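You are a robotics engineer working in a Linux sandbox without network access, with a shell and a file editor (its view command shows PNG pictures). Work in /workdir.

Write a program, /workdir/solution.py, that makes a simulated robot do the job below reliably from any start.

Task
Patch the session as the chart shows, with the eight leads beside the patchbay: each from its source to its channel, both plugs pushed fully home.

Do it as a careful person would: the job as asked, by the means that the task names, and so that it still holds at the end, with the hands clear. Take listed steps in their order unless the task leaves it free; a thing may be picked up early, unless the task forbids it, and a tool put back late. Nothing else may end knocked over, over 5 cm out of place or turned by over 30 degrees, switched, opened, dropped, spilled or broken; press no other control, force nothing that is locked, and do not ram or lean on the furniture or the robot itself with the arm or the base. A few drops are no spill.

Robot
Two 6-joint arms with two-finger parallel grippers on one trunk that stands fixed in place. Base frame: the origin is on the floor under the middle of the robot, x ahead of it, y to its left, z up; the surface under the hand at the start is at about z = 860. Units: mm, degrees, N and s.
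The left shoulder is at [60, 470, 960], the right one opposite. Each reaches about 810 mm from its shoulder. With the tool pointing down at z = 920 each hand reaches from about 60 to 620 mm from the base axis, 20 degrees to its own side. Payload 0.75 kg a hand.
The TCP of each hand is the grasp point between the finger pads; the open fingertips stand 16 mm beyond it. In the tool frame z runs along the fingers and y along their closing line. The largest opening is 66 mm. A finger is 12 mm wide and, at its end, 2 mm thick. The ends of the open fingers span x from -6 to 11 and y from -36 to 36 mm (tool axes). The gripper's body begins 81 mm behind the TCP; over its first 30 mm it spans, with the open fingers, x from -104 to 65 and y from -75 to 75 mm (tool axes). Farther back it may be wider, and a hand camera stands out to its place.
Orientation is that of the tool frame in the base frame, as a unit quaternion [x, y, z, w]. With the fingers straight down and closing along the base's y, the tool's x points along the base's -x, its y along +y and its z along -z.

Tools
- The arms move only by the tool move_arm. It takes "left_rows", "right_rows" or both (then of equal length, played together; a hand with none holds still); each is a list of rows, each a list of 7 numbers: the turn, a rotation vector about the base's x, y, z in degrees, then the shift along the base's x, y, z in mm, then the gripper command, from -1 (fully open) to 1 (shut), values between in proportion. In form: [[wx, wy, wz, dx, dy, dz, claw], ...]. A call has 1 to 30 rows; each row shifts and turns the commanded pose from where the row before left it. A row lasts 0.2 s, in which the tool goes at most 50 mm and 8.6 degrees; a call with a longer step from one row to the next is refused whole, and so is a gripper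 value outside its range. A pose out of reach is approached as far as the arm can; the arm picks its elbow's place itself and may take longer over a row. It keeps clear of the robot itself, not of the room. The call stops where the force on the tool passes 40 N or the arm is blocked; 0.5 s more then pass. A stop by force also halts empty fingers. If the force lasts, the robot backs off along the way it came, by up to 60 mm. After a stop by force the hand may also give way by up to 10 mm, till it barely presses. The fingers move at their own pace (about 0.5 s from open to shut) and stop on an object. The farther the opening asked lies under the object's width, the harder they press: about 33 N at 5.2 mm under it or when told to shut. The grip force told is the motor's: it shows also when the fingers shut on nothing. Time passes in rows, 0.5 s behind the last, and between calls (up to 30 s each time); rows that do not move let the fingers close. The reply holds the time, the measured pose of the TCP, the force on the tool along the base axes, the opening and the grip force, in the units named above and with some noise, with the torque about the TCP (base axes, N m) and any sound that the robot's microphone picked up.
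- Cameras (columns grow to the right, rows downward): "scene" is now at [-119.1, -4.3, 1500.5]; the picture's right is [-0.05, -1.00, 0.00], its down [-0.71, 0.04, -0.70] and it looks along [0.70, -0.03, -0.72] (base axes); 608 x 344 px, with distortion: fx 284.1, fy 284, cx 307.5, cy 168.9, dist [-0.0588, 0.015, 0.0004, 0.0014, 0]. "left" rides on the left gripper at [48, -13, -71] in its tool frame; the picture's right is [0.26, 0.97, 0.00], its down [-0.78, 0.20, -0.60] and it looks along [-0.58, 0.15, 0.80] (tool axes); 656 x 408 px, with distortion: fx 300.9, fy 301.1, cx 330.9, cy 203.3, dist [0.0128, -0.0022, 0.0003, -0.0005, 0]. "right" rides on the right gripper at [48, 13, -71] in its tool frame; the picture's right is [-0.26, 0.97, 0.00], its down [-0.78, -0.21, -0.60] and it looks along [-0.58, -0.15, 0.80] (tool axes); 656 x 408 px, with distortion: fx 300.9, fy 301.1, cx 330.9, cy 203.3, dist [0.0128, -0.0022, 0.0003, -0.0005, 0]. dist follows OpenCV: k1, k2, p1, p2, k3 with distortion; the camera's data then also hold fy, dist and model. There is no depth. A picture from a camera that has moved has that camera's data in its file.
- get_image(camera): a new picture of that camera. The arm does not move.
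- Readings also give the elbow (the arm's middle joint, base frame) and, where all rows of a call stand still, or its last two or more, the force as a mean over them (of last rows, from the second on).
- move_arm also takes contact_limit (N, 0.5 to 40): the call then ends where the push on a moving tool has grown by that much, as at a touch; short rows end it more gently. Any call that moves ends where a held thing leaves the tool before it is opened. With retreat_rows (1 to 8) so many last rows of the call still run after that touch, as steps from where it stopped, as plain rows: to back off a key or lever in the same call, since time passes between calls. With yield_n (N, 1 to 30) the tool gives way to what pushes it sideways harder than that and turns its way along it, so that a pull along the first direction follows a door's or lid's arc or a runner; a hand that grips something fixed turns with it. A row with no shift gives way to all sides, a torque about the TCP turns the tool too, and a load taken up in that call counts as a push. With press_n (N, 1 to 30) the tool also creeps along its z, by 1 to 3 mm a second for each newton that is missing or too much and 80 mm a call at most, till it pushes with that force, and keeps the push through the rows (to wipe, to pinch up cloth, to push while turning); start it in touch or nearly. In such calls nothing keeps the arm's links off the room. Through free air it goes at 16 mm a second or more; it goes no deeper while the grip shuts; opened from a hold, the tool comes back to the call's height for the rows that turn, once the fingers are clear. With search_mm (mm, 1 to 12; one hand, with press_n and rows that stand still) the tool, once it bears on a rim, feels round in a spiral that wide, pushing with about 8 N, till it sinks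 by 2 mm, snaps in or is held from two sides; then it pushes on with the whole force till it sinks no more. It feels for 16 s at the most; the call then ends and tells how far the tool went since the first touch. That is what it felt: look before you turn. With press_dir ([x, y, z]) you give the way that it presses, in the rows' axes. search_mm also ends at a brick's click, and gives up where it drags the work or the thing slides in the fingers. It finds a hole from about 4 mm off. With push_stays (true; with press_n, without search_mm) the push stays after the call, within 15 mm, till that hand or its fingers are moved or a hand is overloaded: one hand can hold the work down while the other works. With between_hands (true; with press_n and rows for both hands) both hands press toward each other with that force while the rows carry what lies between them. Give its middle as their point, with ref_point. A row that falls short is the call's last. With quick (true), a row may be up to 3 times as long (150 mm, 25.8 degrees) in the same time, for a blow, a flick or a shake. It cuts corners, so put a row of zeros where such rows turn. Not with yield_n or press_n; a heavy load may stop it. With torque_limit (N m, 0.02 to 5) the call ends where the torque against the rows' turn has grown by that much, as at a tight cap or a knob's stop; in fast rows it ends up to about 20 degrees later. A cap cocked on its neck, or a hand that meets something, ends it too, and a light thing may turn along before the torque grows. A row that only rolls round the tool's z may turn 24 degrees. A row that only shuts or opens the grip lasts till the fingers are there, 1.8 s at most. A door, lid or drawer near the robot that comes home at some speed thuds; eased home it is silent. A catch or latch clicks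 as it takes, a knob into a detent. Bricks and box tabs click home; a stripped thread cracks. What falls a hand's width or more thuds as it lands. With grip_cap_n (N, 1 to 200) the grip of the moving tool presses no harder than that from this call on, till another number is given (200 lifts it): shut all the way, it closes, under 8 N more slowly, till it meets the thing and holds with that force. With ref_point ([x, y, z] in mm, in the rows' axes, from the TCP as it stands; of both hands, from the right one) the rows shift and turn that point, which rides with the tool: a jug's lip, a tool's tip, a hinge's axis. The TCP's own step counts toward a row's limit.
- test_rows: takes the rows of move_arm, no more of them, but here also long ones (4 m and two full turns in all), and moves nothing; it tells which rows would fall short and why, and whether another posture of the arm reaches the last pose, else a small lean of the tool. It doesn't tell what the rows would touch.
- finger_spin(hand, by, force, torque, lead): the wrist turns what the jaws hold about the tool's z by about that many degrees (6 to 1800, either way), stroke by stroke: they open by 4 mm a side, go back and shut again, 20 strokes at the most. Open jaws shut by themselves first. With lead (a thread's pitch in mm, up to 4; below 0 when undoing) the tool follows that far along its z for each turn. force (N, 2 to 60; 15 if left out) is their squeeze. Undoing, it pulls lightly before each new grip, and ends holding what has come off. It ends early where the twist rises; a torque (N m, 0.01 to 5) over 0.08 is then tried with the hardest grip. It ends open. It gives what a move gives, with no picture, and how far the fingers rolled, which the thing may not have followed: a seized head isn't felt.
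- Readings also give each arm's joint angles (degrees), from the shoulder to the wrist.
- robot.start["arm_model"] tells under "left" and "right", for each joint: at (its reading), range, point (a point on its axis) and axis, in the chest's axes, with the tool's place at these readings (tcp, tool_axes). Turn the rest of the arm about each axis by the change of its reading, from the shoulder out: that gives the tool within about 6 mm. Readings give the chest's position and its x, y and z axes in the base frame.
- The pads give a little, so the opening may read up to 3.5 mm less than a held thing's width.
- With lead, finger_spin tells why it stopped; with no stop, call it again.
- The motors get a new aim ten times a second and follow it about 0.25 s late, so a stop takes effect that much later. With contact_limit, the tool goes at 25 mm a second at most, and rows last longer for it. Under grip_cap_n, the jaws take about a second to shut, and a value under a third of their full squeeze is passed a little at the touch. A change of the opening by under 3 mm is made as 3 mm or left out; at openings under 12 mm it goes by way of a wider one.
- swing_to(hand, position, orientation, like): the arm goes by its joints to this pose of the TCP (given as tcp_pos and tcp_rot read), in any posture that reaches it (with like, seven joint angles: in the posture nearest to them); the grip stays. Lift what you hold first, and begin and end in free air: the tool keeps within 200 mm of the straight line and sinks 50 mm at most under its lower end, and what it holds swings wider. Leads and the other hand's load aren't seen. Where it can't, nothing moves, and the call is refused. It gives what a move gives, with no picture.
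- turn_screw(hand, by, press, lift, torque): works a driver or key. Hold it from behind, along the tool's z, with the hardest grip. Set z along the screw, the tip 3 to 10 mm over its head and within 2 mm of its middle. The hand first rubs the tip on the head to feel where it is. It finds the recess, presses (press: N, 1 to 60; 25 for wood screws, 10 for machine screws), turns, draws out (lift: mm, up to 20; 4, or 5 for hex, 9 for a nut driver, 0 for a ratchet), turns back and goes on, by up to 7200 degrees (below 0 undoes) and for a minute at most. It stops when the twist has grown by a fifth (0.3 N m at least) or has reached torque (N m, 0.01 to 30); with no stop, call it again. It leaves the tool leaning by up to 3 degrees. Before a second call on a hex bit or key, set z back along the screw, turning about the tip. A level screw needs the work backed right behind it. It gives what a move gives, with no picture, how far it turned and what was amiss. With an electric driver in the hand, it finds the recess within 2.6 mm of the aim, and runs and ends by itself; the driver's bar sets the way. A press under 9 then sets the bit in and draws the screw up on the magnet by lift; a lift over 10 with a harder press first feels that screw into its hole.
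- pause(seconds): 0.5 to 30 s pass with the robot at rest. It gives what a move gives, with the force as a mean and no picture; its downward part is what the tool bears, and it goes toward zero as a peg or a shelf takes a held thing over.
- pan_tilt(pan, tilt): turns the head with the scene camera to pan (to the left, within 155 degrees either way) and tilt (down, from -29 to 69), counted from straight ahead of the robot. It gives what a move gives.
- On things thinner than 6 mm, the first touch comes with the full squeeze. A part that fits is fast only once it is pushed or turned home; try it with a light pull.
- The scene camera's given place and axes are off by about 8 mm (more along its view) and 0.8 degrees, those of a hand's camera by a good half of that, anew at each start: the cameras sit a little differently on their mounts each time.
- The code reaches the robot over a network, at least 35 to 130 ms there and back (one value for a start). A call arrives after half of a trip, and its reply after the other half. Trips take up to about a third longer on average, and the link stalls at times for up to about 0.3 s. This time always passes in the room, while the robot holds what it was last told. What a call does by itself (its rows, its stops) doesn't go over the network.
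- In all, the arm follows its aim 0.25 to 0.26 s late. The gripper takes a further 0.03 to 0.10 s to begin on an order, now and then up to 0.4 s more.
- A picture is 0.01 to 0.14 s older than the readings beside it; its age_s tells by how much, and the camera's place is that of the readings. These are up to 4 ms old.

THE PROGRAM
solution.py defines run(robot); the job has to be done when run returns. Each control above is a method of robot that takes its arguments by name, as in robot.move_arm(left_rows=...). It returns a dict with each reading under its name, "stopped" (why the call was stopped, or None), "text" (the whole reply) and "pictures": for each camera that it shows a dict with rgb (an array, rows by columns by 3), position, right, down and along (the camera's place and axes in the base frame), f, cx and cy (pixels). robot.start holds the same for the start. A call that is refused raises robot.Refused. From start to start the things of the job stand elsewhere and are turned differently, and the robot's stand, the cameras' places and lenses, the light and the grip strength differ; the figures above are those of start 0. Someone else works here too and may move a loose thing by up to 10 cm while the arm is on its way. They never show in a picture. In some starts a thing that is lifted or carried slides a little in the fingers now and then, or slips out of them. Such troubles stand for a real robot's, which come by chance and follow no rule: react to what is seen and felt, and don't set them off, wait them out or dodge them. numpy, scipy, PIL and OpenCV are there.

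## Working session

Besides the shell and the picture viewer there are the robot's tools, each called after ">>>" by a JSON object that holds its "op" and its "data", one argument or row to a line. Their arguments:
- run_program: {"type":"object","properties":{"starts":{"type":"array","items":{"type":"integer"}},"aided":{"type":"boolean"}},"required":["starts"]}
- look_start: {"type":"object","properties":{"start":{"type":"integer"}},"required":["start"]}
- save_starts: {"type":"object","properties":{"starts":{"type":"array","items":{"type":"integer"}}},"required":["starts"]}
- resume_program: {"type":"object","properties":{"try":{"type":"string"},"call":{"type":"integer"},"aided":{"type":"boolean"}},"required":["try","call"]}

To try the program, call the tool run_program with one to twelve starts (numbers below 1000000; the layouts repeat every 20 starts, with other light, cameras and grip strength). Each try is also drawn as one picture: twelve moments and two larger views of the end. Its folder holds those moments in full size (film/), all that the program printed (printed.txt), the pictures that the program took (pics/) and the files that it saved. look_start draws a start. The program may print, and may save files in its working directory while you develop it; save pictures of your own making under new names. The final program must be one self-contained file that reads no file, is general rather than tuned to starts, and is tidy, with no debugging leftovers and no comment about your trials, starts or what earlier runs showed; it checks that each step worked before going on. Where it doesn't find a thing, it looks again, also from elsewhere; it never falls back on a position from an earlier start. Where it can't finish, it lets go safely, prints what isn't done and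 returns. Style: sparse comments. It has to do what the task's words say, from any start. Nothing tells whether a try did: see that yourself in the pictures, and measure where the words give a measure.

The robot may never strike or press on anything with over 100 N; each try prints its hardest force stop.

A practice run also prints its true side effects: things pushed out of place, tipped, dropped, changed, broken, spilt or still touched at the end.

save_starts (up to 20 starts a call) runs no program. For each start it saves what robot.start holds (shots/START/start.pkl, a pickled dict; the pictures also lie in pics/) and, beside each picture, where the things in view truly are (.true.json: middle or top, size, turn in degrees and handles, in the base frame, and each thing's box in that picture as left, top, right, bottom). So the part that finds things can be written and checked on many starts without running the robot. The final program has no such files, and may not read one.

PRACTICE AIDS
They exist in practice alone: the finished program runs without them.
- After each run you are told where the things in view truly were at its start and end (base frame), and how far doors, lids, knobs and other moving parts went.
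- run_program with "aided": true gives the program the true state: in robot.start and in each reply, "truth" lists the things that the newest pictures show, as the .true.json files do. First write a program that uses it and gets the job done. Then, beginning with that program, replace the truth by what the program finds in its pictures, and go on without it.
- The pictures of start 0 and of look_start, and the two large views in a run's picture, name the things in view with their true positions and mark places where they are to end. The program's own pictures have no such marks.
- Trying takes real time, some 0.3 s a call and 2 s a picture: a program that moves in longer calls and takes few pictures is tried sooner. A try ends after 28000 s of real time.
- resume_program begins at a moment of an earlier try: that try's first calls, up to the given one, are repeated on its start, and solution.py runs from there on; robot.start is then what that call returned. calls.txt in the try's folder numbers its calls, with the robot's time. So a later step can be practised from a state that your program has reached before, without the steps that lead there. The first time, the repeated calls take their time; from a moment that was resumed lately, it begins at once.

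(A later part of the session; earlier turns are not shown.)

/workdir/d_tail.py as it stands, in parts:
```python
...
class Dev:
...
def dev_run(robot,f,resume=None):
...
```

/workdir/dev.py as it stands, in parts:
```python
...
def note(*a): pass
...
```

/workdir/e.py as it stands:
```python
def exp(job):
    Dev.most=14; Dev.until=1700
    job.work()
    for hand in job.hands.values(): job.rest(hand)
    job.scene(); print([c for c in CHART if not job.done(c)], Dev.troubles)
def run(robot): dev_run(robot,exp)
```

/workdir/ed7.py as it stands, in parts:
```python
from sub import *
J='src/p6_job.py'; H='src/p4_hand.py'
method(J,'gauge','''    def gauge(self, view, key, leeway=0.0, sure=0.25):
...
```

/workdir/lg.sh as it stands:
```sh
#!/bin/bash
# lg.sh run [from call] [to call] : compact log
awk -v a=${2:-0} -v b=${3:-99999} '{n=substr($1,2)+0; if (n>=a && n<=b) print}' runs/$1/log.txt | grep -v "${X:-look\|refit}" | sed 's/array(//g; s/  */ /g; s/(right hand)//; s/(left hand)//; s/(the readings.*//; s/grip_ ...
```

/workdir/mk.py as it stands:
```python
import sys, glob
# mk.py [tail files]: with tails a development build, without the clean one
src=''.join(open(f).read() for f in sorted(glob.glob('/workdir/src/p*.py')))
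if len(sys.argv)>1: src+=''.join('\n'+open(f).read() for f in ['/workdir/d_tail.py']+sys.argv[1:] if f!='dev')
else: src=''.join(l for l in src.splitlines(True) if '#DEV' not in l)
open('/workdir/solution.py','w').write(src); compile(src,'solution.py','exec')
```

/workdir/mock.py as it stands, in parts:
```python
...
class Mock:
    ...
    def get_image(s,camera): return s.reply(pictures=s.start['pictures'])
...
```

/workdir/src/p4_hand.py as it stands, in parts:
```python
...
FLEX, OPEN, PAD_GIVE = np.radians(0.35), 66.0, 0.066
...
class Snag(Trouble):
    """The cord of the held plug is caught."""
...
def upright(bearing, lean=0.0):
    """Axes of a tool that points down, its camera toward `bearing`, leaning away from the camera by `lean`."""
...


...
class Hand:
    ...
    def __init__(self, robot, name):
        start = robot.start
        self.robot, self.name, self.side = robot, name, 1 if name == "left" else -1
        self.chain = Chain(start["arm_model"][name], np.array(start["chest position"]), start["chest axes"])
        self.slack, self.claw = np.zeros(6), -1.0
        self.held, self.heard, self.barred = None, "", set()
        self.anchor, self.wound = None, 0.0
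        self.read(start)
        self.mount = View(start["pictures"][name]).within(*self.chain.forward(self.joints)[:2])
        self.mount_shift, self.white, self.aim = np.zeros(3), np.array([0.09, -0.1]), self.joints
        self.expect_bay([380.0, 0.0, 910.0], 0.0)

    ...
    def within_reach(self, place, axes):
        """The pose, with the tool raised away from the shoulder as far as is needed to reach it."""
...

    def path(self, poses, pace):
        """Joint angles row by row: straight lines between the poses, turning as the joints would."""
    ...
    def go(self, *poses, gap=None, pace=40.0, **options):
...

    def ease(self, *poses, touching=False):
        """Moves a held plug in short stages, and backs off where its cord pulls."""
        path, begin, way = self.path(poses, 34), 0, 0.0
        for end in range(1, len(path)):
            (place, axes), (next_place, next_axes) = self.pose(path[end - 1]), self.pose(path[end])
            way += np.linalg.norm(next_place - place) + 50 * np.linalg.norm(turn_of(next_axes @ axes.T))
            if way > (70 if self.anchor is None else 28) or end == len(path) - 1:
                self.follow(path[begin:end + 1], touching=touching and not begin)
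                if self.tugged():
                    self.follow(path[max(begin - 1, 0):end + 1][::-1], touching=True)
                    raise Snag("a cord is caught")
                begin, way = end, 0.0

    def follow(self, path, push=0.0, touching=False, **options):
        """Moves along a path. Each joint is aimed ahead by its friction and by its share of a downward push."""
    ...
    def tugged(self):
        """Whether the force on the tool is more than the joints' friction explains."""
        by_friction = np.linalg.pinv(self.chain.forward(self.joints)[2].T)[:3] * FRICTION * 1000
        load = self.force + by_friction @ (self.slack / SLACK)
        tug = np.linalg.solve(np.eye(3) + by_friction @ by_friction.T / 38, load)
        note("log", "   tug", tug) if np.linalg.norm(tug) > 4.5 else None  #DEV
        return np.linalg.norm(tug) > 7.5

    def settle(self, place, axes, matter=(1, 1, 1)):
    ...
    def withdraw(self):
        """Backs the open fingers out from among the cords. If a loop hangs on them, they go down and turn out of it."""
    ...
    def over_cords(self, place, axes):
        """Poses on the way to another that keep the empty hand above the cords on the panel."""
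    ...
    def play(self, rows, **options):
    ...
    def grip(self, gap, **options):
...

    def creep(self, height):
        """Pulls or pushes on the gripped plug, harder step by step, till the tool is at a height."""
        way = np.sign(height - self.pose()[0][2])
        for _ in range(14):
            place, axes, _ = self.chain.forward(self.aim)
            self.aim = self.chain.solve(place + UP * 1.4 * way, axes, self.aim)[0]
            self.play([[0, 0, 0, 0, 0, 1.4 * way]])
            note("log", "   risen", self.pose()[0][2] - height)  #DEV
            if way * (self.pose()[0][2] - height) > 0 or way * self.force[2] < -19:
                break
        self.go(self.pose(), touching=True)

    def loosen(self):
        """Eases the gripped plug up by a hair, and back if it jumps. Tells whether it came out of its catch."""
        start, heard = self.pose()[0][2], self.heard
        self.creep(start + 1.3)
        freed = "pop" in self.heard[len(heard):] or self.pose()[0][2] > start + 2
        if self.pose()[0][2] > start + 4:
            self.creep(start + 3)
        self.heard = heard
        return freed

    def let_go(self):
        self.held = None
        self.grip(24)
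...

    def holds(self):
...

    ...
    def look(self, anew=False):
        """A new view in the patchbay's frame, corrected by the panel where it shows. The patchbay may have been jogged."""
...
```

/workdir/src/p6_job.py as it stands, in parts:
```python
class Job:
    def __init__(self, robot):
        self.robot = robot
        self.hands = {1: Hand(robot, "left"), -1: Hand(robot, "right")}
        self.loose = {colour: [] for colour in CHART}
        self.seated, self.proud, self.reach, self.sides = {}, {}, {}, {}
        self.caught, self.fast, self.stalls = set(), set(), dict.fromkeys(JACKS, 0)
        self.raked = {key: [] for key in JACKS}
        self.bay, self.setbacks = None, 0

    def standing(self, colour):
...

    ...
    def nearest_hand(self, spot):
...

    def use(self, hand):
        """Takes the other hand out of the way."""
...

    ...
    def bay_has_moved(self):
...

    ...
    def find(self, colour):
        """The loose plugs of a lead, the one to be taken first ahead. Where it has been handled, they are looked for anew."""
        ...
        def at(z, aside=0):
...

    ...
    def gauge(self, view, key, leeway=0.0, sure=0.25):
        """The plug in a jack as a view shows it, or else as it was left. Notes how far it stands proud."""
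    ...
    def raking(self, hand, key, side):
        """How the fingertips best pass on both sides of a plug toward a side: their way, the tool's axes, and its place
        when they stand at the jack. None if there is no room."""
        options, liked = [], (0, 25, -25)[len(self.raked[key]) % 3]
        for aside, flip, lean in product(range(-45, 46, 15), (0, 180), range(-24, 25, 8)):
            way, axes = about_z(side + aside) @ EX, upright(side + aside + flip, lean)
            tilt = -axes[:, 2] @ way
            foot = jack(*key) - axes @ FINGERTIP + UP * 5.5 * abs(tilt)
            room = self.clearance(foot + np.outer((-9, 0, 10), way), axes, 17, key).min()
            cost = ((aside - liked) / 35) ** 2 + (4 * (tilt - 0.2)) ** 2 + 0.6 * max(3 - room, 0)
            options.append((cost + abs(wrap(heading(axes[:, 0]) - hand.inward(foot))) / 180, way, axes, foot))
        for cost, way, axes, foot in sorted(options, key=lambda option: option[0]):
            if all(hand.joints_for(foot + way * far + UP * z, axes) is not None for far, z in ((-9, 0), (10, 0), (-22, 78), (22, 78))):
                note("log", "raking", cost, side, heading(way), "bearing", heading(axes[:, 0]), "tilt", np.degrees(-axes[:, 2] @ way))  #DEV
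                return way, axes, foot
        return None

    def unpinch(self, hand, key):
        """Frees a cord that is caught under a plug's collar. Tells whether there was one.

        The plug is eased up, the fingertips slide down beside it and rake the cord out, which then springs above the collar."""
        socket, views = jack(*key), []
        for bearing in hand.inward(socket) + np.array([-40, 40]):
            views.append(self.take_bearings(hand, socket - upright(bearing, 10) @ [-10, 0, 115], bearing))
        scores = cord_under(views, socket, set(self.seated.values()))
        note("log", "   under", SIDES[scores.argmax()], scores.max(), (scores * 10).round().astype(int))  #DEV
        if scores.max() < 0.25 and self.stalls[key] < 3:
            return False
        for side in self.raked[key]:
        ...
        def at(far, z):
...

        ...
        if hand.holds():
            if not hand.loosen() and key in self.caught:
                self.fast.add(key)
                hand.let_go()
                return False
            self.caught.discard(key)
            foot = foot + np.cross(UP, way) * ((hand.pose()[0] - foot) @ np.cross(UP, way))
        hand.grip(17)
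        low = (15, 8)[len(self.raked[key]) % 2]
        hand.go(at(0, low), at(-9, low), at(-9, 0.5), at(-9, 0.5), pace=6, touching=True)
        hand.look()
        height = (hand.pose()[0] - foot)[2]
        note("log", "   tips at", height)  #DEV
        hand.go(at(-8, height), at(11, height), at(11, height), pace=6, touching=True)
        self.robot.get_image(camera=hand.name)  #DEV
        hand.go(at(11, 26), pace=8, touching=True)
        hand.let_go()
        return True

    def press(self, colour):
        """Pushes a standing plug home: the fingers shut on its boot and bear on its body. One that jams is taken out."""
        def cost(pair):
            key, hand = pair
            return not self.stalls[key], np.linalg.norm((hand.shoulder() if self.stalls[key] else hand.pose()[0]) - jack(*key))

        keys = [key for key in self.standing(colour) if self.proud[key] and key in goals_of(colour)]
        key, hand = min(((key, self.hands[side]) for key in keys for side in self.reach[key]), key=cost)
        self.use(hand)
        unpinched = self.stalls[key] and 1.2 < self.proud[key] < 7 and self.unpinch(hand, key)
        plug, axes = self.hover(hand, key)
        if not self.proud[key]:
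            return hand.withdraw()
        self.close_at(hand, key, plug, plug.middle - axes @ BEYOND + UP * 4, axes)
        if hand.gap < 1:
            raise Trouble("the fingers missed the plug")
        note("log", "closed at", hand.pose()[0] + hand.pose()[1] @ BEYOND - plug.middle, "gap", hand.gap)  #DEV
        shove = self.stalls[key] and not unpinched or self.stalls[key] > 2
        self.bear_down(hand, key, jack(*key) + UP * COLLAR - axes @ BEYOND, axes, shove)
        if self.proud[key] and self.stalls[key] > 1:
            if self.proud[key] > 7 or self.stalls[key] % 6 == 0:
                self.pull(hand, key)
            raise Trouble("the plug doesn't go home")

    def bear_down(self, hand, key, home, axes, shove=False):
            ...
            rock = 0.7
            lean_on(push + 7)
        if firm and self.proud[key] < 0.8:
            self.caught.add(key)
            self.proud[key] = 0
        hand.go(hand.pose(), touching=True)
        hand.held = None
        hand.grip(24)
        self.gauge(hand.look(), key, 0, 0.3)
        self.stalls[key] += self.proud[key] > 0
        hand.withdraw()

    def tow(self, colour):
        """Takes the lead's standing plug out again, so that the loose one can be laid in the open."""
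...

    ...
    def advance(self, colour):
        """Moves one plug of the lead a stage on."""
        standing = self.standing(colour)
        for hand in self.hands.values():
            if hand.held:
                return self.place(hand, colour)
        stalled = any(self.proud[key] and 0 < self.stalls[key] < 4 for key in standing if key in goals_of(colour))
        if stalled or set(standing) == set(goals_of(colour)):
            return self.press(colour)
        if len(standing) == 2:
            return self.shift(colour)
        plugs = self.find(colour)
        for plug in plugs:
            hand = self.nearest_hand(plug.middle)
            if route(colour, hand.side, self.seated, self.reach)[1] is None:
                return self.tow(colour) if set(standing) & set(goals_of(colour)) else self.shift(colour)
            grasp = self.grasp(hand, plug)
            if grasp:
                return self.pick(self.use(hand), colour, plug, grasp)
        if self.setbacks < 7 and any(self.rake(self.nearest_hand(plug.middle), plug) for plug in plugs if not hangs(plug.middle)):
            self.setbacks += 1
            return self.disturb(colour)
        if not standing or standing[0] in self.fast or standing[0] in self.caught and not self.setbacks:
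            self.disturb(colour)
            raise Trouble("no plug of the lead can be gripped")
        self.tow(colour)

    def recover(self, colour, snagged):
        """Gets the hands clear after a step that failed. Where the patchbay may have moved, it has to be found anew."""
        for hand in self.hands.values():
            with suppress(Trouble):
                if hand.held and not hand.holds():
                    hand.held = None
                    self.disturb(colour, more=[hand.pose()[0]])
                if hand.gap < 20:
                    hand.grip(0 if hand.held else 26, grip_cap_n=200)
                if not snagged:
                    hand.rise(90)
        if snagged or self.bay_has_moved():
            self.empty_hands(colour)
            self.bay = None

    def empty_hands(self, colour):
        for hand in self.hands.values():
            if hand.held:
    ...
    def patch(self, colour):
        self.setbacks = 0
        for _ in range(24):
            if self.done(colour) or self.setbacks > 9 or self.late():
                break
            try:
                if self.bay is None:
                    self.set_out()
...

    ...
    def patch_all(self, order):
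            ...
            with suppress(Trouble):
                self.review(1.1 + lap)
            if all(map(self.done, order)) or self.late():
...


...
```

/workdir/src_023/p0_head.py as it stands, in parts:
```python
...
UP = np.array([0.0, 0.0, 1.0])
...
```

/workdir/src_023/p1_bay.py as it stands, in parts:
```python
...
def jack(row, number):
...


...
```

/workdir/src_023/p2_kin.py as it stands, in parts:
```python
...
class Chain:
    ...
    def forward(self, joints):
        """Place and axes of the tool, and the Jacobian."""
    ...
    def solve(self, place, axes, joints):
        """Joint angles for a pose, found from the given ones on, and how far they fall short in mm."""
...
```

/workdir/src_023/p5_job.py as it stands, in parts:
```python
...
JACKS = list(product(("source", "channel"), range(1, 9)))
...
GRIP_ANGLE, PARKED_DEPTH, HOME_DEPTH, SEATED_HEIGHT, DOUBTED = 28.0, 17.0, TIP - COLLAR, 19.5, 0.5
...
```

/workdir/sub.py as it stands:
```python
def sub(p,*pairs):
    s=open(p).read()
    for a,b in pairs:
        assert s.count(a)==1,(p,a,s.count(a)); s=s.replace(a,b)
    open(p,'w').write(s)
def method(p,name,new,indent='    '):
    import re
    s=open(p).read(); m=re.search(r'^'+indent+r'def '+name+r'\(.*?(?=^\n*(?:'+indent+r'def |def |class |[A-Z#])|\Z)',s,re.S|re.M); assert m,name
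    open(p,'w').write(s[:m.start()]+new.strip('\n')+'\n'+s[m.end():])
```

View /workdir/v/a.png

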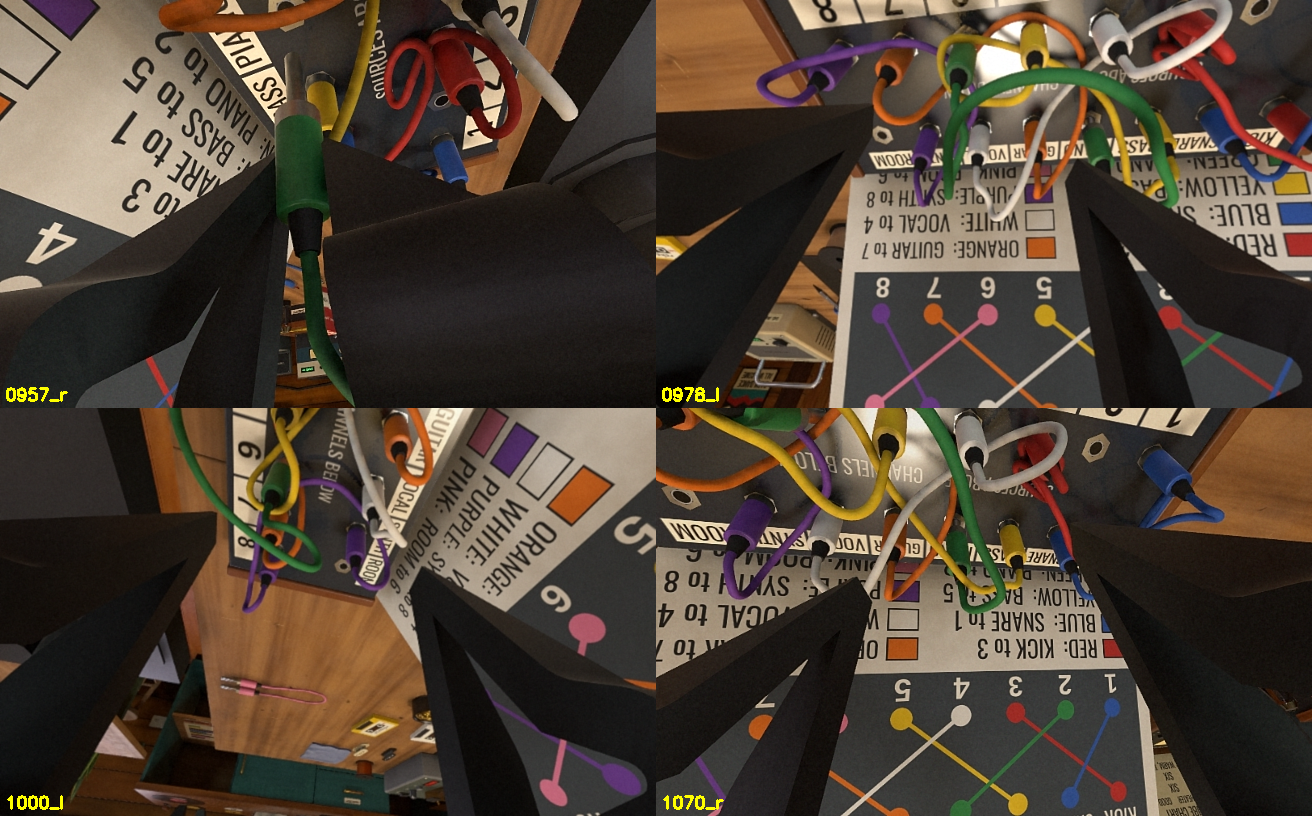

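```bash
cd /workdir && cp -r src src_024 && cat > ed8.py <<'E'
from sub import sub, method
H='src/p4_hand.py'; J='src/p6_job.py'
method(H,'creep','''
    def creep(self, height):
        """Moves the tool to a height in small steps, which pull or push harder and harder on what the fingers grip."""
        way = np.sign(height - self.pose()[0][2])
        for _ in range(14):
            place, axes, _ = self.chain.forward(self.aim)
            step = way * np.interp(way * self.force[2], (-20, -5, -3, 7), (1.8, 1.0, 1.0, 4.4))
            self.aim = self.chain.solve(place + UP * step, axes, self.aim)[0]
            self.play([[0, 0, 0, 0, 0, step]])
            note("log", "   risen", self.pose()[0][2] - height)  #DEV
            if way * (self.pose()[0][2] - height) > 0 or way * self.force[2] < -19:
                break
''')
method(H,'loosen','''
    def loosen(self):
        """Eases the gripped plug up by a hair, and back if it jumps. Tells whether it gave."""
        start, heard = self.pose()[0][2], self.heard
        self.creep(start + 1.3)
        gave = self.pose()[0][2] > start + 1.2
        if self.pose()[0][2] > start + 4:
            self.creep(start + 3)
        self.go(self.pose(), touching=True)
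        self.heard = heard
        return gave
''')
sub(H,('''                self.follow(path[begin:end + 1], touching=touching and not begin)
                if self.tugged():
''','''                try:
                    self.follow(path[begin:end + 1], touching=touching and not begin)
                except Trouble as trouble:
                    self.strained = self.holds()
                    raise Snag("a cord is caught") if self.holds() else trouble
                if self.tugged():
'''),
('''        return np.linalg.norm(tug) > 7.5
''','''        self.strained |= np.linalg.norm(tug) > 7.5
        return np.linalg.norm(tug) > 7.5
'''),
('''self.held, self.heard, self.barred = None, "", set()''','''self.held, self.heard, self.barred, self.strained = None, "", set(), False'''))
sub(H,('self.strained = self.holds()','self.strained = True'))
sub(J,('''        low = (15, 8)[len(self.raked[key]) % 2]
        hand.go(at(0, low), at(-9, low), at(-9, 0.5), at(-9, 0.5), pace=6, touching=True)
        hand.look()
        height = (hand.pose()[0] - foot)[2]
        note("log", "   tips at", height)  #DEV
        hand.go(at(-8, height), at(11, height), at(11, height), pace=6, touching=True)
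        self.robot.get_image(camera=hand.name)  #DEV
        hand.go(at(11, 26), pace=8, touching=True)
        hand.let_go()
        return True
''','''        self.rake_out(hand, key, at, lambda: (hand.pose()[0] - foot) @ np.c_[way, UP])
        hand.let_go()
        return True

    def rake_out(self, hand, key, at, where):
        """Rakes along the panel on both sides of a plug and, while the fingertips hold the cord back, works the plug down."""
        over, behind = ((8, -9), (15, -9), (8, -6))[len(self.raked[key]) % 3]
        hand.go(at(0, over), at(behind, over), at(behind, 0.5), pace=6, touching=True)
        for push in (6, 12):
            hand.go(at(behind, 0), push=push, touching=True)
            if hand.force[2] > 9:
                break
        hand.look()
        floor, far, snaps = where()[1], 4.5, hand.heard.count("snap")
        note("log", "   tips at", where())  #DEV
        for _ in range(3):
            hand.go(at(far, floor), at(far, floor), pace=5, push=4, touching=True)
            note("log", "   raked to", where())  #DEV
            if where()[0] > 2.8:
                break
            far += 4.5 - where()[0]
        self.robot.get_image(camera=hand.name)  #DEV
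        for _ in range(2):
            hand.creep(hand.pose()[0][2] + 1.8)
            hand.grip(0)
            note("log", "   gripped at", where())  #DEV
            with suppress(Trouble):
                hand.go(at(far, floor), at(far, floor), push=24, touching=True)
            note("log", "   stroked to", where())  #DEV
            self.robot.get_image(camera=hand.name)  #DEV
            hand.go(at(far, where()[1]), touching=True)
            hand.grip(17)
            if hand.heard.count("snap") > snaps:
                self.caught.add(key)
                break
        hand.go(at(far + 5, floor), at(far + 5, 26), pace=8, touching=True)
'''),
('(4 * (tilt - 0.2)) ** 2','(4 * (tilt - 0.07)) ** 2'),
('''        The plug is eased up, the fingertips slide down beside it and rake the cord out, which then springs above the collar."""''',
 '''        The plug is eased up first, so that the cord can slide."""'''),
('''        if not self.proud[key]:
            return hand.withdraw()
''','''        if not self.proud[key] and not unpinched:
            return hand.withdraw()
'''),
('''        self.gauge(hand.look(), key, 0, 0.3)
''','''        if not self.gauge(hand.look(), key, 0, 0.3).quality and self.stalls[key]:
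            self.unseen.add(key)
'''),
('''self.caught, self.fast, self.stalls = set(), set(), dict.fromkeys(JACKS, 0)''','''self.caught, self.fast, self.unseen, self.stalls = set(), set(), set(), dict.fromkeys(JACKS, 0)'''),
('''self.bay, self.setbacks = None, 0''','''self.bay, self.setbacks, self.snags = None, 0, 0'''),
('''        plugs = self.find(colour)
''','''        if self.snags > 1 and standing and standing[0] not in self.fast:
            self.snags = 0
            return self.tow(colour)
        plugs = self.find(colour)
'''),
('''        if snagged or self.bay_has_moved():
            self.empty_hands(colour)
            self.bay = None
''','''        if snagged or self.bay_has_moved():
            self.empty_hands(colour)
            self.snags += snagged
            if not snagged or self.bay_has_moved():
                self.bay = None
'''),
('''        self.setbacks = 0
        for _ in range(24):''','''        self.setbacks = self.snags = 0
        for _ in range(24):'''))
method(J,'review','''
    def review(self, lap):
        """Looks the patchbay over. A plug that seems proud is put down for a closer look and another push; so is one that
        can't be made out, if its push was in doubt or a cord has been tugged since."""
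        unsure = {key for key in self.seated if not self.proud[key]}
        for y in (114, 38, -38, -114):
            place = np.array([-95, y, 105])
            hand = self.use(self.nearest_hand(place))
            pose = hand.within_reach(place, upright(180, 10))
            hand.go(*hand.over_cords(*pose), pose, gap=OPEN, pace=48)
            view = hand.look()
            for key in [key for key in unsure if abs(jack(*key)[1] - y) < 100]:
                if self.gauge(view, key, 1.1 + lap, 0.2 if lap == 0 else 0.32).quality > 0.32 or self.proud[key]:
                    self.proud[key] = min(self.proud[key], DOUBTED)
                    unsure.remove(key)
        note("log", "unsure", unsure)  #DEV
        shaken = any(hand.strained or "pop" in hand.heard for hand in self.hands.values())
        self.proud.update({key: DOUBTED for key in self.seated if not self.proud[key] and (shaken and key in unsure or key in self.unseen and lap == 0)})
        for hand in self.hands.values():
            hand.heard, hand.strained = "", False
''')
sub(J,('self.review(1.1 + lap)','self.review(lap)'))
E
python3 ed8.py && cat t66.py && cat > e3.py <<'E'
def exp(job):
    Dev.most=3; Dev.until=365+170
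    job.patch('blue')
    print(job.proud,job.stalls)
def run(robot): dev_run(robot,exp,resume='024_start114/ck_0294')
E
python3 mk.py e3.py
```

```text
import mock; from mock import *
W.clock=0; W.calls=0; W.r=Mock(4,np.random.default_rng(0),0); job=W.job=Job(W.r)
for h in job.hands.values(): h.expect_bay(*bays[4][:2])
job.seated={key:'red' for key in JACKS}; job.proud={key:3 for key in JACKS}; mock.VERB=True
for key,side in ((('channel',5),180),(('source',3),0),(('source',2),90)):
    mock.cord_under=lambda *a: (SIDES==side)*.7
    key=[k for k in job.seated if k==key][0]; job.stalls[key]=1; job.caught.add(key)
    print(job.unpinch(job.hands[1],key),W.clock)
h=job.hands[1]; h.creep(h.pose()[0][2]-2); print(job.fast)
```

```bash
cd /workdir && python3 t66.py 2>&1 | tail -12 | cut -c1-150; python3 mk.py e3.py
```

```text
    152    risen 2.0
    152    risen 2.0
    153    risen 2.0
    154    risen 2.0
    154    risen 2.0
    155    risen 2.0
    156    risen 2.0
    157    risen 2.0
    157    risen 2.0
    158    risen 2.0
    159    risen 2.0
set()
```

>>> {"op": "resume_program", "data": {
  "try": "024_start114",
  "call": 294
}}

```text
start 114: the program ran to its end; ended at 427 s after 65 calls; force stops 1, the hardest at 40 N; side effects: none; picture: runs/025_start114/film.png
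truly, at the start (base frame, mm): red patch lead middle [392.0, 298.0, 882.0]; red patch plug middle [289.0, 309.0, 866.0], turned 93.0 degrees; red patch plug middle [291.0, 273.0, 866.0], turned 93.0 degrees; blue patch lead middle [465.0, -161.0, 863.0]; blue patch plug middle [358.0, -156.0, 866.0], turned 97.0 degrees; blue patch plug middle [362.0, -192.0, 867.0], turned 98.0 degrees; yellow patch lead middle [389.0, 438.0, 863.0]; yellow patch plug middle [284.0, 462.0, 866.0], turned 87.0 degrees; yellow patch plug middle [282.0, 426.0, 866.0], turned 87.0 degrees; green patch lead middle [398.0, -325.0, 863.0]; green patch plug middle [291.0, -305.0, 866.0], turned 89.0 degrees; green patch plug middle [291.0, -341.0, 866.0], turned 89.0 degrees; orange patch lead middle [421.0, 376.0, 863.0]; orange patch plug middle [314.0, 388.0, 866.0], turned 93.0 degrees; orange patch plug middle [316.0, 352.0, 866.0], turned 93.0 degrees; white patch lead middle [351.0, -222.0, 863.0]
truly, at the end (base frame, mm): red patch lead middle [392.0, 298.0, 882.0]; red patch plug middle [289.0, 309.0, 866.0], turned 93.0 degrees; red patch plug middle [291.0, 273.0, 866.0], turned 93.0 degrees; blue patch lead middle [279.0, 171.0, 931.0]; blue patch plug middle [317.0, 154.0, 916.0], turned 120.0 degrees; blue patch plug middle [257.0, 192.0, 916.0], turned -33.0 degrees; yellow patch lead middle [389.0, 438.0, 863.0]; yellow patch plug middle [284.0, 462.0, 866.0], turned 87.0 degrees; yellow patch plug middle [282.0, 426.0, 866.0], turned 87.0 degrees; green patch lead middle [398.0, -325.0, 863.0]; green patch plug middle [291.0, -305.0, 866.0], turned 89.0 degrees; green patch plug middle [291.0, -341.0, 866.0], turned 89.0 degrees; orange patch lead middle [421.0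, 376.0, 863.0]; orange patch plug middle [314.0, 388.0, 866.0], turned 93.0 degrees; orange patch plug middle [316.0, 352.0, 866.0], turned 93.0 degrees; white patch lead middle [351.0, -223.0, 863.0]
{('channel', 6): np.float64(12.082830568405296), ('channel', 3): np.float64(10.24923511641935), ('channel', 1): 0, ('source', 2): 0} {('source', 1): 0, ('source', 2): 0, ('source', 3): 0, ('source', 4): 0, ('source', 5): 0, ('source', 6): 0, ('source', 7): 0, ('source', 8): 0, ('channel', 1): np.int64(1), ('channel', 2): 0, ('channel', 3): 0, ('channel', 4): 0, ('channel', 5): 0, ('channel', 6): 0, ('channel', 7): 0, ('channel', 8): 0}
```

```bash
cd /workdir; X="refit\|tight\|look" W=120 ./lg.sh 025_start114 304 380; ls runs/025_start114/im | tr '\n' ' '
```

```text
[304 377] mv l 1 [262.7 189.3 944.6] F [-3.8 6.5 0.3] gap 11.9 33.1 
[305 378] mv l 1 [262.7 189.3 944.6] F [-3.4 7.8 0.5] gap 11.9 32.7 
[305 378] risen -1.29
[306 379] mv l 1 [262.7 189.3 944.6] F [-4.5 8. -3.4] gap 11.9 33.1 
[306 379] risen -1.29
[307 380] mv l 1 [262.8 189.2 944.7] F [-4.1 8.4 -6. ] gap 11.9 32.9 
[307 380] risen -1.21
[308 380] mv l 1 [262.8 189.2 944.9] F [-4.7 8.8 -6.8] gap 11.9 32.5 
[308 380] risen -1.02
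[309 381] mv l 1 [262.8 189.2 945. ] F [ -4.9 8.7 -10. ] gap 11.9 33.0 
[309 381] risen -0.91
[310 382] mv l 1 [262.7 189.2 945.1] F [ -4.7 8.2 -11.6] gap 11.9 33.3 
[310 382] risen -0.8
[311 383] mv l 1 [262.8 188.7 945.2] F [ -2.3 4.9 -12.2] gap 11.9 33.1 
[311 383] risen -0.7
[312 384] mv l 1 [262.7 188.7 945.4] F [ -3. 5.8 -13.2] gap 11.9 33.2 
[312 384] risen -0.51
[313 385] mv l 1 [262.4 188.9 945.8] F [ -2.1 5.1 -15.1] gap 11.9 33.2 
[313 385] risen -0.11
[314 385] mv l 1 [262.5 188.8 947.9] F [ -3.7 7.4 -14.2] gap 11.9 33.0 
[314 385] risen 2.0
[315 386] mv l 1 [262.7 188.7 948. ] F [-5.5 10.1 -0.9] gap 11.9 33.0 
[316 387] mv l 1 [263.8 186. 947.1] F [-5.2 7.5 -2.4] gap 16.7 0.1 
[317 389] mv l 7 [257.3 195.4 928.8] F [-0.5 -1.1 8.8] gap 16.7 0.0 
[318 390] mv l 1 [257.4 195.4 928.3] F [ 1.7 -2.6 16.8] gap 16.7 0.1 
[319 390] tips at [-7.4 2.3]
[320 392] mv l 4 [262.5 188.6 928.4] F [-8.5 12.3 6.4] gap 16.7 0.2 
[320 392] raked to [1.9 2.3]
[321 393] mv l 3 [263.3 187.4 928.5] F [-5.6 10.7 11.5] gap 16.7 0.0 
[321 393] raked to [3.3 2.4]
[323 394] mv l 1 [264.2 186. 928.9] F [-6.3 9.8 1. ] gap 16.7 0.1 
[323 394] risen -1.36
[324 395] mv l 1 [265.7 183.9 930.2] F [-4.8 8.1 -1.4] gap 16.7 0.1 
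[324 395] risen -0.0
[325 396] mv l 1 [265.4 184.3 930.5] F [-3.9 5.8 -2. ] gap 16.7 0.0 
[325 396] risen 0.28
[326 396] mv l 1 [265.5 184.3 930.6] F [-3.3 5.1 0.3] gap 11.9 32.9 
[326 396] gripped at [7. 4.5]
[327 398] mv l 2 [265.5 184.5 929.3] F [ 3.3 -4.2 23.7] gap 11.9 33.6 
[327 398] stroked to [6.8 3.3]
[329 398] mv l 1 [265.4 184.4 929.4] F [-3.4 2.9 -3.3] gap 11.9 33.2 
[330 400] mv l 1 [265.3 183.4 930.3] F [-2.3 2.2 -4. ] gap 16.7 0.2 
[331 401] mv l 1 [265.4 183.3 930.4] F [-2.3 1.1 -2.2] gap 16.7 0.0 
[331 401] risen -1.67
[332 401] mv l 1 [265.5 183.2 930.6] F [-1.1 0.5 -4. ] gap 16.7 0.0 
[332 401] risen -1.47
[333 402] mv l 1 [265.3 183.6 930.8] F [-1. -0.6 -4.1] gap 16.7 0.2 
[333 402] risen -1.28
[334 403] mv l 1 [265. 184. 931.2] F [-1.8 0.3 -5. ] gap 16.7 0.0 
[334 403] risen -0.88
[335 404] mv l 1 [265.1 183.9 931.4] F [-1.2 1. -4.8] gap 16.7 0.0 
[335 404] risen -0.67
[336 404] mv l 1 [264.9 184.2 932.1] F [ 0. -0.6 -6.1] gap 16.7 0.1 
[336 404] risen 0.03
[337 406] mv l 1 [265.1 184.2 932.3] F [-1.4 0.6 -1.4] gap 11.9 32.6 
[337 406] gripped at [6.6 6.4]
[338 406] mv l 2 [265.5 184.5 928.9] F [-0.2 0.3 34.2] gap 11.9 32.9 
[338 406] stroked to [6.6 2.9]
[340 407] mv l 1 [265.2 184.3 929.3] F [ 3. -3.7 -0.8] gap 11.9 33.3 
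[341 408] mv l 1 [265.6 182.9 929.7] F [ 1.9 -3.5 -1.2] gap 16.7 0.0 
[342 410] mv l 4 [270.1 177. 951.8] F [ 0. -0.2 -5.9] gap 16.7 0.1 
[343 411] mv l 1 [270.1 176.8 953. ] F [ 1. -0.9 -4.8] gap 23.8 0.1 
[344 412] mv l 4 [ 276.6 165.4 1058.7] F [-6.4 9.2 -4.8] gap 23.8 0.0 
[345 413] mv l 3 [ 267.7 223.9 1044.1] F [ 3.7 -6.9 2.5] gap 65.9 0.1 
[347 415] mv l 3 [243.4 215.4 998.1] F [ 5.3 -5.6 1.6] gap 27.8 0.1 
[348 415] standing blue (C, 1) [-0.2 0.3 2.9] [ 0.6 -0.5] q 0.34 None
[348 415] height (C, 1) 3.46 3.46
[349 416] mv l 3 [256.4 200.6 974.1] F [-0.2 3. 2.5] gap 27.8 0.1 
[350 417] mv l 1 [258.5 193.2 968.6] F [ 1.4 -0.5 3.6] gap 27.8 0.1 
[351 418] mv l 1 [256.7 191.5 968.8] F [-0.2 -1.9 4.5] gap 8.9 33.3 
[351 418] closed at [-0.8 -3.3 5.7] gap 8.9
[352 420] mv l 6 [257.4 190.6 966.1] F [ 2.9 -9.8 18.3] gap 8.6 33.2 
[353 420] standing blue (C, 1) [-0.7 -0.4 2. ] [1.5 0.2] q 0.25 None
[353 420] height (C, 1) 2.62 2.62
[353 420] pushed [-1.2 -2.7 5.7] 16 18 False 2.62 [0. 0.]
[354 422] mv l 5 [257.5 191.3 962.6] F [ 5.8 -9.4 24.4] gap 8.6 32.6 snap 
[355 422] standing blue (C, 1) [-0.5 -0.3 -0.9] [-0.5 0.7] q 0.26 None
[355 422] pushed [-0.9 -2.1 2.1] 23 24 True 0 [0. 0.]
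[356 424] mv l 1 [257.1 191.3 962.3] F [ 5.9 -7. 0.6] gap 8.4 32.8 
[357 424] mv l 1 [257.1 191.5 964.5] F [ 4.3 -7.4 0.7] gap 23.5 0.0 
[358 424] standing blue (C, 1) [ 0. 0. -0.6] [-1.2 0. ] q 0.24 None
[359 427] mv l 5 [ 238.3 222.5 1056.5] F [ 0.6 -0.7 -5.8] gap 23.5 0.0 
[359 427] == point blue {s2: bl0, c1: bl0}
[359 427] real 1370.74
0296_l.png 0298_l.png 0300_l.png 0303_l.png 0319_l.png 0322_l.png 0328_l.png 0339_l.png 0346_l.png 0348_l.png 0353_l.png 0355_l.png 0358_l.png 
```

```bash
cd /workdir && D=runs/025_start114/im; python3 - <<'E'
import cv2,numpy as np
D='/workdir/runs/025_start114/im/'
ims=[]
for n in (303,319,322,328,339,348,355,358):
    im=cv2.imread(D+f'{n:04d}_l.png')[60:300,170:470]; im=cv2.resize(im,None,fx=1.1,fy=1.1); cv2.putText(im,str(n),(5,20),0,.6,(0,255,255),2); ims.append(im)
cv2.imwrite('/workdir/v/a.png',np.vstack([np.hstack(ims[:4]),np.hstack(ims[4:])]))
E
```

```text
(no output)
```

View /workdir/v/a.png

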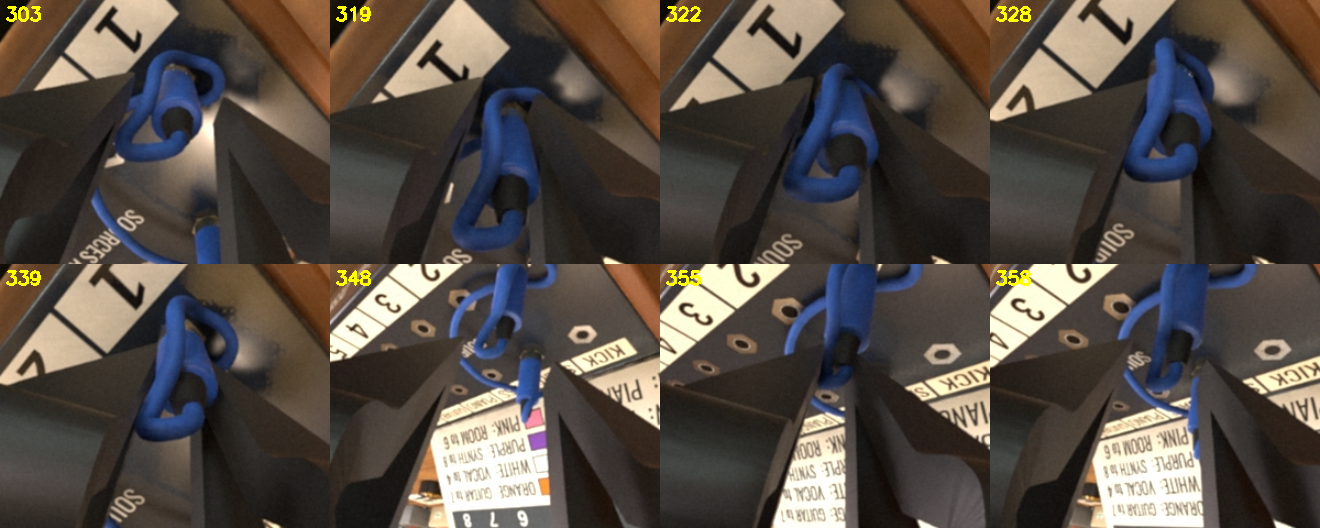

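```bash
cd /workdir && python3 - <<'E'
from sub import sub
J='src/p6_job.py'
sub(J,('''        floor, far, snaps = where()[1], 4.5, hand.heard.count("snap")
''','''        floor, level, far, snaps = where()[1], hand.pose()[0][2], 4.5, hand.heard.count("snap")
'''),
('''            if where()[0] > 2.8:
                break
            far += 4.5 - where()[0]
''','''            if where()[0] > 2.5:
                break
            far += 4 - where()[0]
'''),
('''        for _ in range(2):
            hand.creep(hand.pose()[0][2] + 1.8)
''','''        far = min(far, 6)
        for _ in range(4):
            hand.creep(max(level + 2.2, hand.pose()[0][2] + 0.1))
'''),
('push=24, touching=True','push=28, touching=True'))
E
python3 mk.py e3.py
```

```text
(no output)
```

>>> {"op": "resume_program", "data": {
  "try": "024_start114",
  "call": 294
}}

```text
start 114: the program ran to its end; ended at 426 s after 63 calls; force stops 1, the hardest at 40 N; side effects: none; picture: runs/026_start114/film.png
truly, at the start (base frame, mm): red patch lead middle [392.0, 298.0, 882.0]; red patch plug middle [289.0, 309.0, 866.0], turned 93.0 degrees; red patch plug middle [291.0, 273.0, 866.0], turned 93.0 degrees; blue patch lead middle [465.0, -161.0, 863.0]; blue patch plug middle [358.0, -156.0, 866.0], turned 97.0 degrees; blue patch plug middle [362.0, -192.0, 867.0], turned 98.0 degrees; yellow patch lead middle [389.0, 438.0, 863.0]; yellow patch plug middle [284.0, 462.0, 866.0], turned 87.0 degrees; yellow patch plug middle [282.0, 426.0, 866.0], turned 87.0 degrees; green patch lead middle [398.0, -325.0, 863.0]; green patch plug middle [291.0, -305.0, 866.0], turned 89.0 degrees; green patch plug middle [291.0, -341.0, 866.0], turned 89.0 degrees;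 orange patch lead middle [421.0, 376.0, 863.0]; orange patch plug middle [314.0, 388.0, 866.0], turned 93.0 degrees; orange patch plug middle [316.0, 352.0, 866.0], turned 93.0 degrees; white patch lead middle [351.0, -222.0, 863.0]
truly, at the end (base frame, mm): red patch lead middle [392.0, 298.0, 882.0]; red patch plug middle [289.0, 309.0, 866.0], turned 93.0 degrees; red patch plug middle [291.0, 273.0, 866.0], turned 93.0 degrees; blue patch lead middle [279.0, 172.0, 932.0]; blue patch plug middle [317.0, 154.0, 916.0], turned 120.0 degrees; blue patch plug middle [257.0, 191.0, 916.0], turned -37.0 degrees; yellow patch lead middle [389.0, 438.0, 863.0]; yellow patch plug middle [284.0, 462.0, 866.0], turned 87.0 degrees; yellow patch plug middle [282.0, 426.0, 866.0], turned 87.0 degrees; green patch lead middle [398.0, -325.0, 863.0]; green patch plug middle [291.0, -305.0, 866.0], turned 89.0 degrees; green patch plug middle [291.0, -341.0, 866.0], turned 89.0 degrees; orange patch lead middle [421.0, 376.0, 863.0]; orange patch plug middle [314.0, 388.0, 866.0], turned 93.0 degrees; orange patch plug middle [316.0, 352.0, 866.0], turned 93.0 degrees; white patch lead middle [351.0, -223.0, 863.0]
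{('channel', 6): np.float64(12.082830568405296), ('channel', 3): np.float64(10.24923511641935), ('channel', 1): 0, ('source', 2): 0} {('source', 1): 0, ('source', 2): 0, ('source', 3): 0, ('source', 4): 0, ('source', 5): 0, ('source', 6): 0, ('source', 7): 0, ('source', 8): 0, ('channel', 1): np.int64(1), ('channel', 2): 0, ('channel', 3): 0, ('channel', 4): 0, ('channel', 5): 0, ('channel', 6): 0, ('channel', 7): 0, ('channel', 8): 0}
```

```bash
cd /workdir; X="refit\|tight\|look\|standing" W=120 ./lg.sh 026_start114 308 380
```

```text
[308 381] mv l 1 [262.2 189.6 944.4] F [-4.6 8.4 -8. ] gap 11.9 32.8 
[308 381] risen -1.21
[309 382] mv l 1 [262.1 189.6 944.6] F [ -3.9 8.3 -10.1] gap 11.9 32.8 
[309 382] risen -1.01
[310 382] mv l 1 [262. 189.6 945.3] F [ -3.2 7.3 -11.9] gap 11.9 33.0 
[310 382] risen -0.32
[311 383] mv l 1 [262. 189.6 945.5] F [ -4.9 7.1 -12.4] gap 11.9 33.2 
[311 383] risen -0.12
[312 384] mv l 1 [261.9 189.6 946.9] F [ -4.6 8.3 -13.8] gap 11.9 33.2 
[312 384] risen 1.27
[313 385] mv l 1 [261.9 189.5 947.1] F [-6. 9.8 1. ] gap 11.9 33.0 
[314 386] mv l 1 [262.2 188.3 946. ] F [-4.6 7.8 -0.9] gap 17.0 0.0 
[315 388] mv l 6 [256.9 196.3 928.5] F [ 1.2 -1. 9.1] gap 16.7 0.0 
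[316 388] mv l 1 [257.1 196.2 927.7] F [ 3.2 -3.3 14.8] gap 16.7 0.0 
[317 388] tips at [-8.7 1.8]
[318 390] mv l 4 [261.2 189.4 928.1] F [-8.9 14.2 7.9] gap 16.7 0.0 
[318 390] raked to [0.4 2.1]
[319 391] mv l 3 [263.1 187. 928.6] F [-9.1 11.6 8.9] gap 16.7 0.1 
[319 391] raked to [3.4 2.6]
[321 392] mv l 1 [264.7 184.3 928.8] F [-6.3 8.6 0. ] gap 17.0 0.1 
[321 392] risen -1.17
[322 393] mv l 1 [265.8 183.1 929.9] F [-5.6 8.5 -0.8] gap 17.0 0.0 
[322 393] risen -0.05
[323 394] mv l 1 [265.7 182.9 930.6] F [-3.9 7.2 -2.3] gap 17.0 0.4 
[323 394] risen 0.66
[324 395] mv l 1 [266.1 182.9 930.7] F [-1.8 2.2 -0.7] gap 11.9 32.9 
[324 395] gripped at [8.3 4.8]
[325 396] mv l 2 [266.1 183.2 929.2] F [ 5.5 -8.2 27.5] gap 11.9 32.5 
[325 396] stroked to [8.1 3.4]
[327 397] mv l 1 [265.8 183.2 929.5] F [ 6. -8.9 0.4] gap 11.9 32.6 
[328 398] mv l 1 [264.3 184.4 929.9] F [ 3.9 -7.8 -0.7] gap 16.7 0.0 
[329 398] mv l 1 [263.5 185.2 930. ] F [ 2.5 -4.1 -2.5] gap 16.7 0.0 
[329 398] risen -0.04
[330 399] mv l 1 [263. 185.7 931.2] F [ 3.4 -6. -2.5] gap 16.7 0.1 
[330 399] risen 1.17
[331 400] mv l 1 [263.9 186.4 931.3] F [-0.1 0.7 -0.2] gap 11.9 32.8 
[331 400] gripped at [4.1 5.5]
[332 401] mv l 2 [264.1 186.3 928. ] F [-5.1 10.7 28.6] gap 11.9 32.7 snap 
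[332 401] stroked to [4.3 2.1]
[334 402] mv l 1 [264. 186.1 928.1] F [-1.9 2.9 5.3] gap 11.9 33.0 
[335 404] mv l 1 [264.1 184.7 928.8] F [-2.2 3.2 3.4] gap 16.7 0.0 
[336 405] mv l 5 [267.1 179. 951. ] F [ 0. -1. -4.6] gap 16.7 0.2 
[337 406] mv l 1 [267.7 178.7 951.9] F [ 1.7 -2.8 -3.6] gap 23.8 0.0 
[338 407] mv l 4 [ 274.7 168. 1057.1] F [-2.2 3.7 -5.3] gap 23.8 0.1 
[339 408] mv l 3 [ 269.5 222.4 1048.6] F [ 3.8 -6.4 3.1] gap 65.9 0.0 
[341 410] mv l 3 [244.9 216.2 997.7] F [ 5.1 -5.1 2.7] gap 28.1 0.0 
[342 410] height (C, 1) 2.02 2.02
[343 412] mv l 3 [254.4 198.3 971.8] F [ 0.3 -0.5 4.5] gap 28.1 0.0 
[344 412] mv l 1 [256.8 193.8 965.9] F [-0.8 -1.4 3.8] gap 28.1 0.1 
[345 414] mv l 1 [257. 193.1 965.7] F [-1.3 -2.8 4.5] gap 8.4 33.9 
[345 414] closed at [-0.5 -1.2 4. ] gap 8.4
[346 415] mv l 5 [257.3 192.6 963.8] F [ 2.6 -7.1 19. ] gap 8.1 33.1 
[347 415] height (C, 1) 0.53 0
[347 415] pushed [-1.4 -0.7 3.1] 16 19 False 0 [0. 0.]
[348 417] mv l 5 [257.7 192.5 963.4] F [-0.7 -0.4 26.9] gap 8.1 32.8 
[349 417] height (C, 1) 0.53 0
[349 417] pushed [-1.1 -0.8 2.6] 23 27 False 0 [0. 0.]
[350 419] mv l 5 [257.5 192.6 963. ] F [-0.9 -2.1 29.7] gap 8.1 33.0 
[351 419] height (C, 1) 0.73 0
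[351 419] pushed [-1.2 -0.7 2.4] 29 30 False 0 [0. 0.]
[352 421] mv l 5 [257.1 192.3 963. ] F [-2.1 1.3 2. ] gap 8.1 32.6 stopped in row 5 : the force on the tool passed its l
[353 421] height (C, 1) 0.49 0
[353 421] pushed [-1.2 -0.8 2.4] 32 43 False 0 [0. 0.]
[354 423] mv l 1 [257.1 192.2 963.1] F [-0.8 -0.8 1.2] gap 8.1 32.9 
[355 424] mv l 1 [256.7 191.9 963. ] F [-0.2 -2.4 1.3] gap 24.0 0.1 
[356 424] height (C, 1) 0.7 0
[357 426] mv l 5 [ 238.7 225.1 1055.3] F [-1.6 -1.6 -4.9] gap 24.0 0.0 
[357 426] == point blue {s2: bl0, c1: bl0}
[357 426] real 208.35
```

```bash
cd /workdir && python3 - <<'E'
from sub import sub
J='src/p6_job.py'
sub(J,('''        far = min(far, 6)
''','''        far = np.clip(where()[0], 3.5, 5.5)
        hand.go(at(far, floor), touching=True)
'''),
('''        self.proud.update({key: DOUBTED for key in self.seated if not self.proud[key] and (shaken and key in unsure or key in self.unseen and lap == 0)})
''','''        doubted = (unsure if shaken else set()) | (self.unseen if lap == 0 else set())
        self.proud.update({key: DOUBTED for key in doubted if key in self.seated and not self.proud[key]})
'''))
E
sed -i 's/Dev.most=14; Dev.until=1700/Dev.most=22; Dev.until=2150/' e.py; python3 mk.py e.py; timeout 500 python3 mock.py 0 2>&1 | tail -4 | cut -c1-200; python3 t66.py 2>&1 | tail -2; python3 mk.py e.py; cp -r src src_027
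```

```text
0 OK 8 clock 1220 calls 730 cpu 22 [(1, 25, -168), (1, 0, -168), (1, 25, 168), (6, -63, 57), (1, 25, 168), (1, -63, -19), (1, 25, 168), (1, 25, 169), (1, 25, 168), (1, 25, 168), (1, -30, 168), (1, 25,
    239    risen 2.0
set()
```

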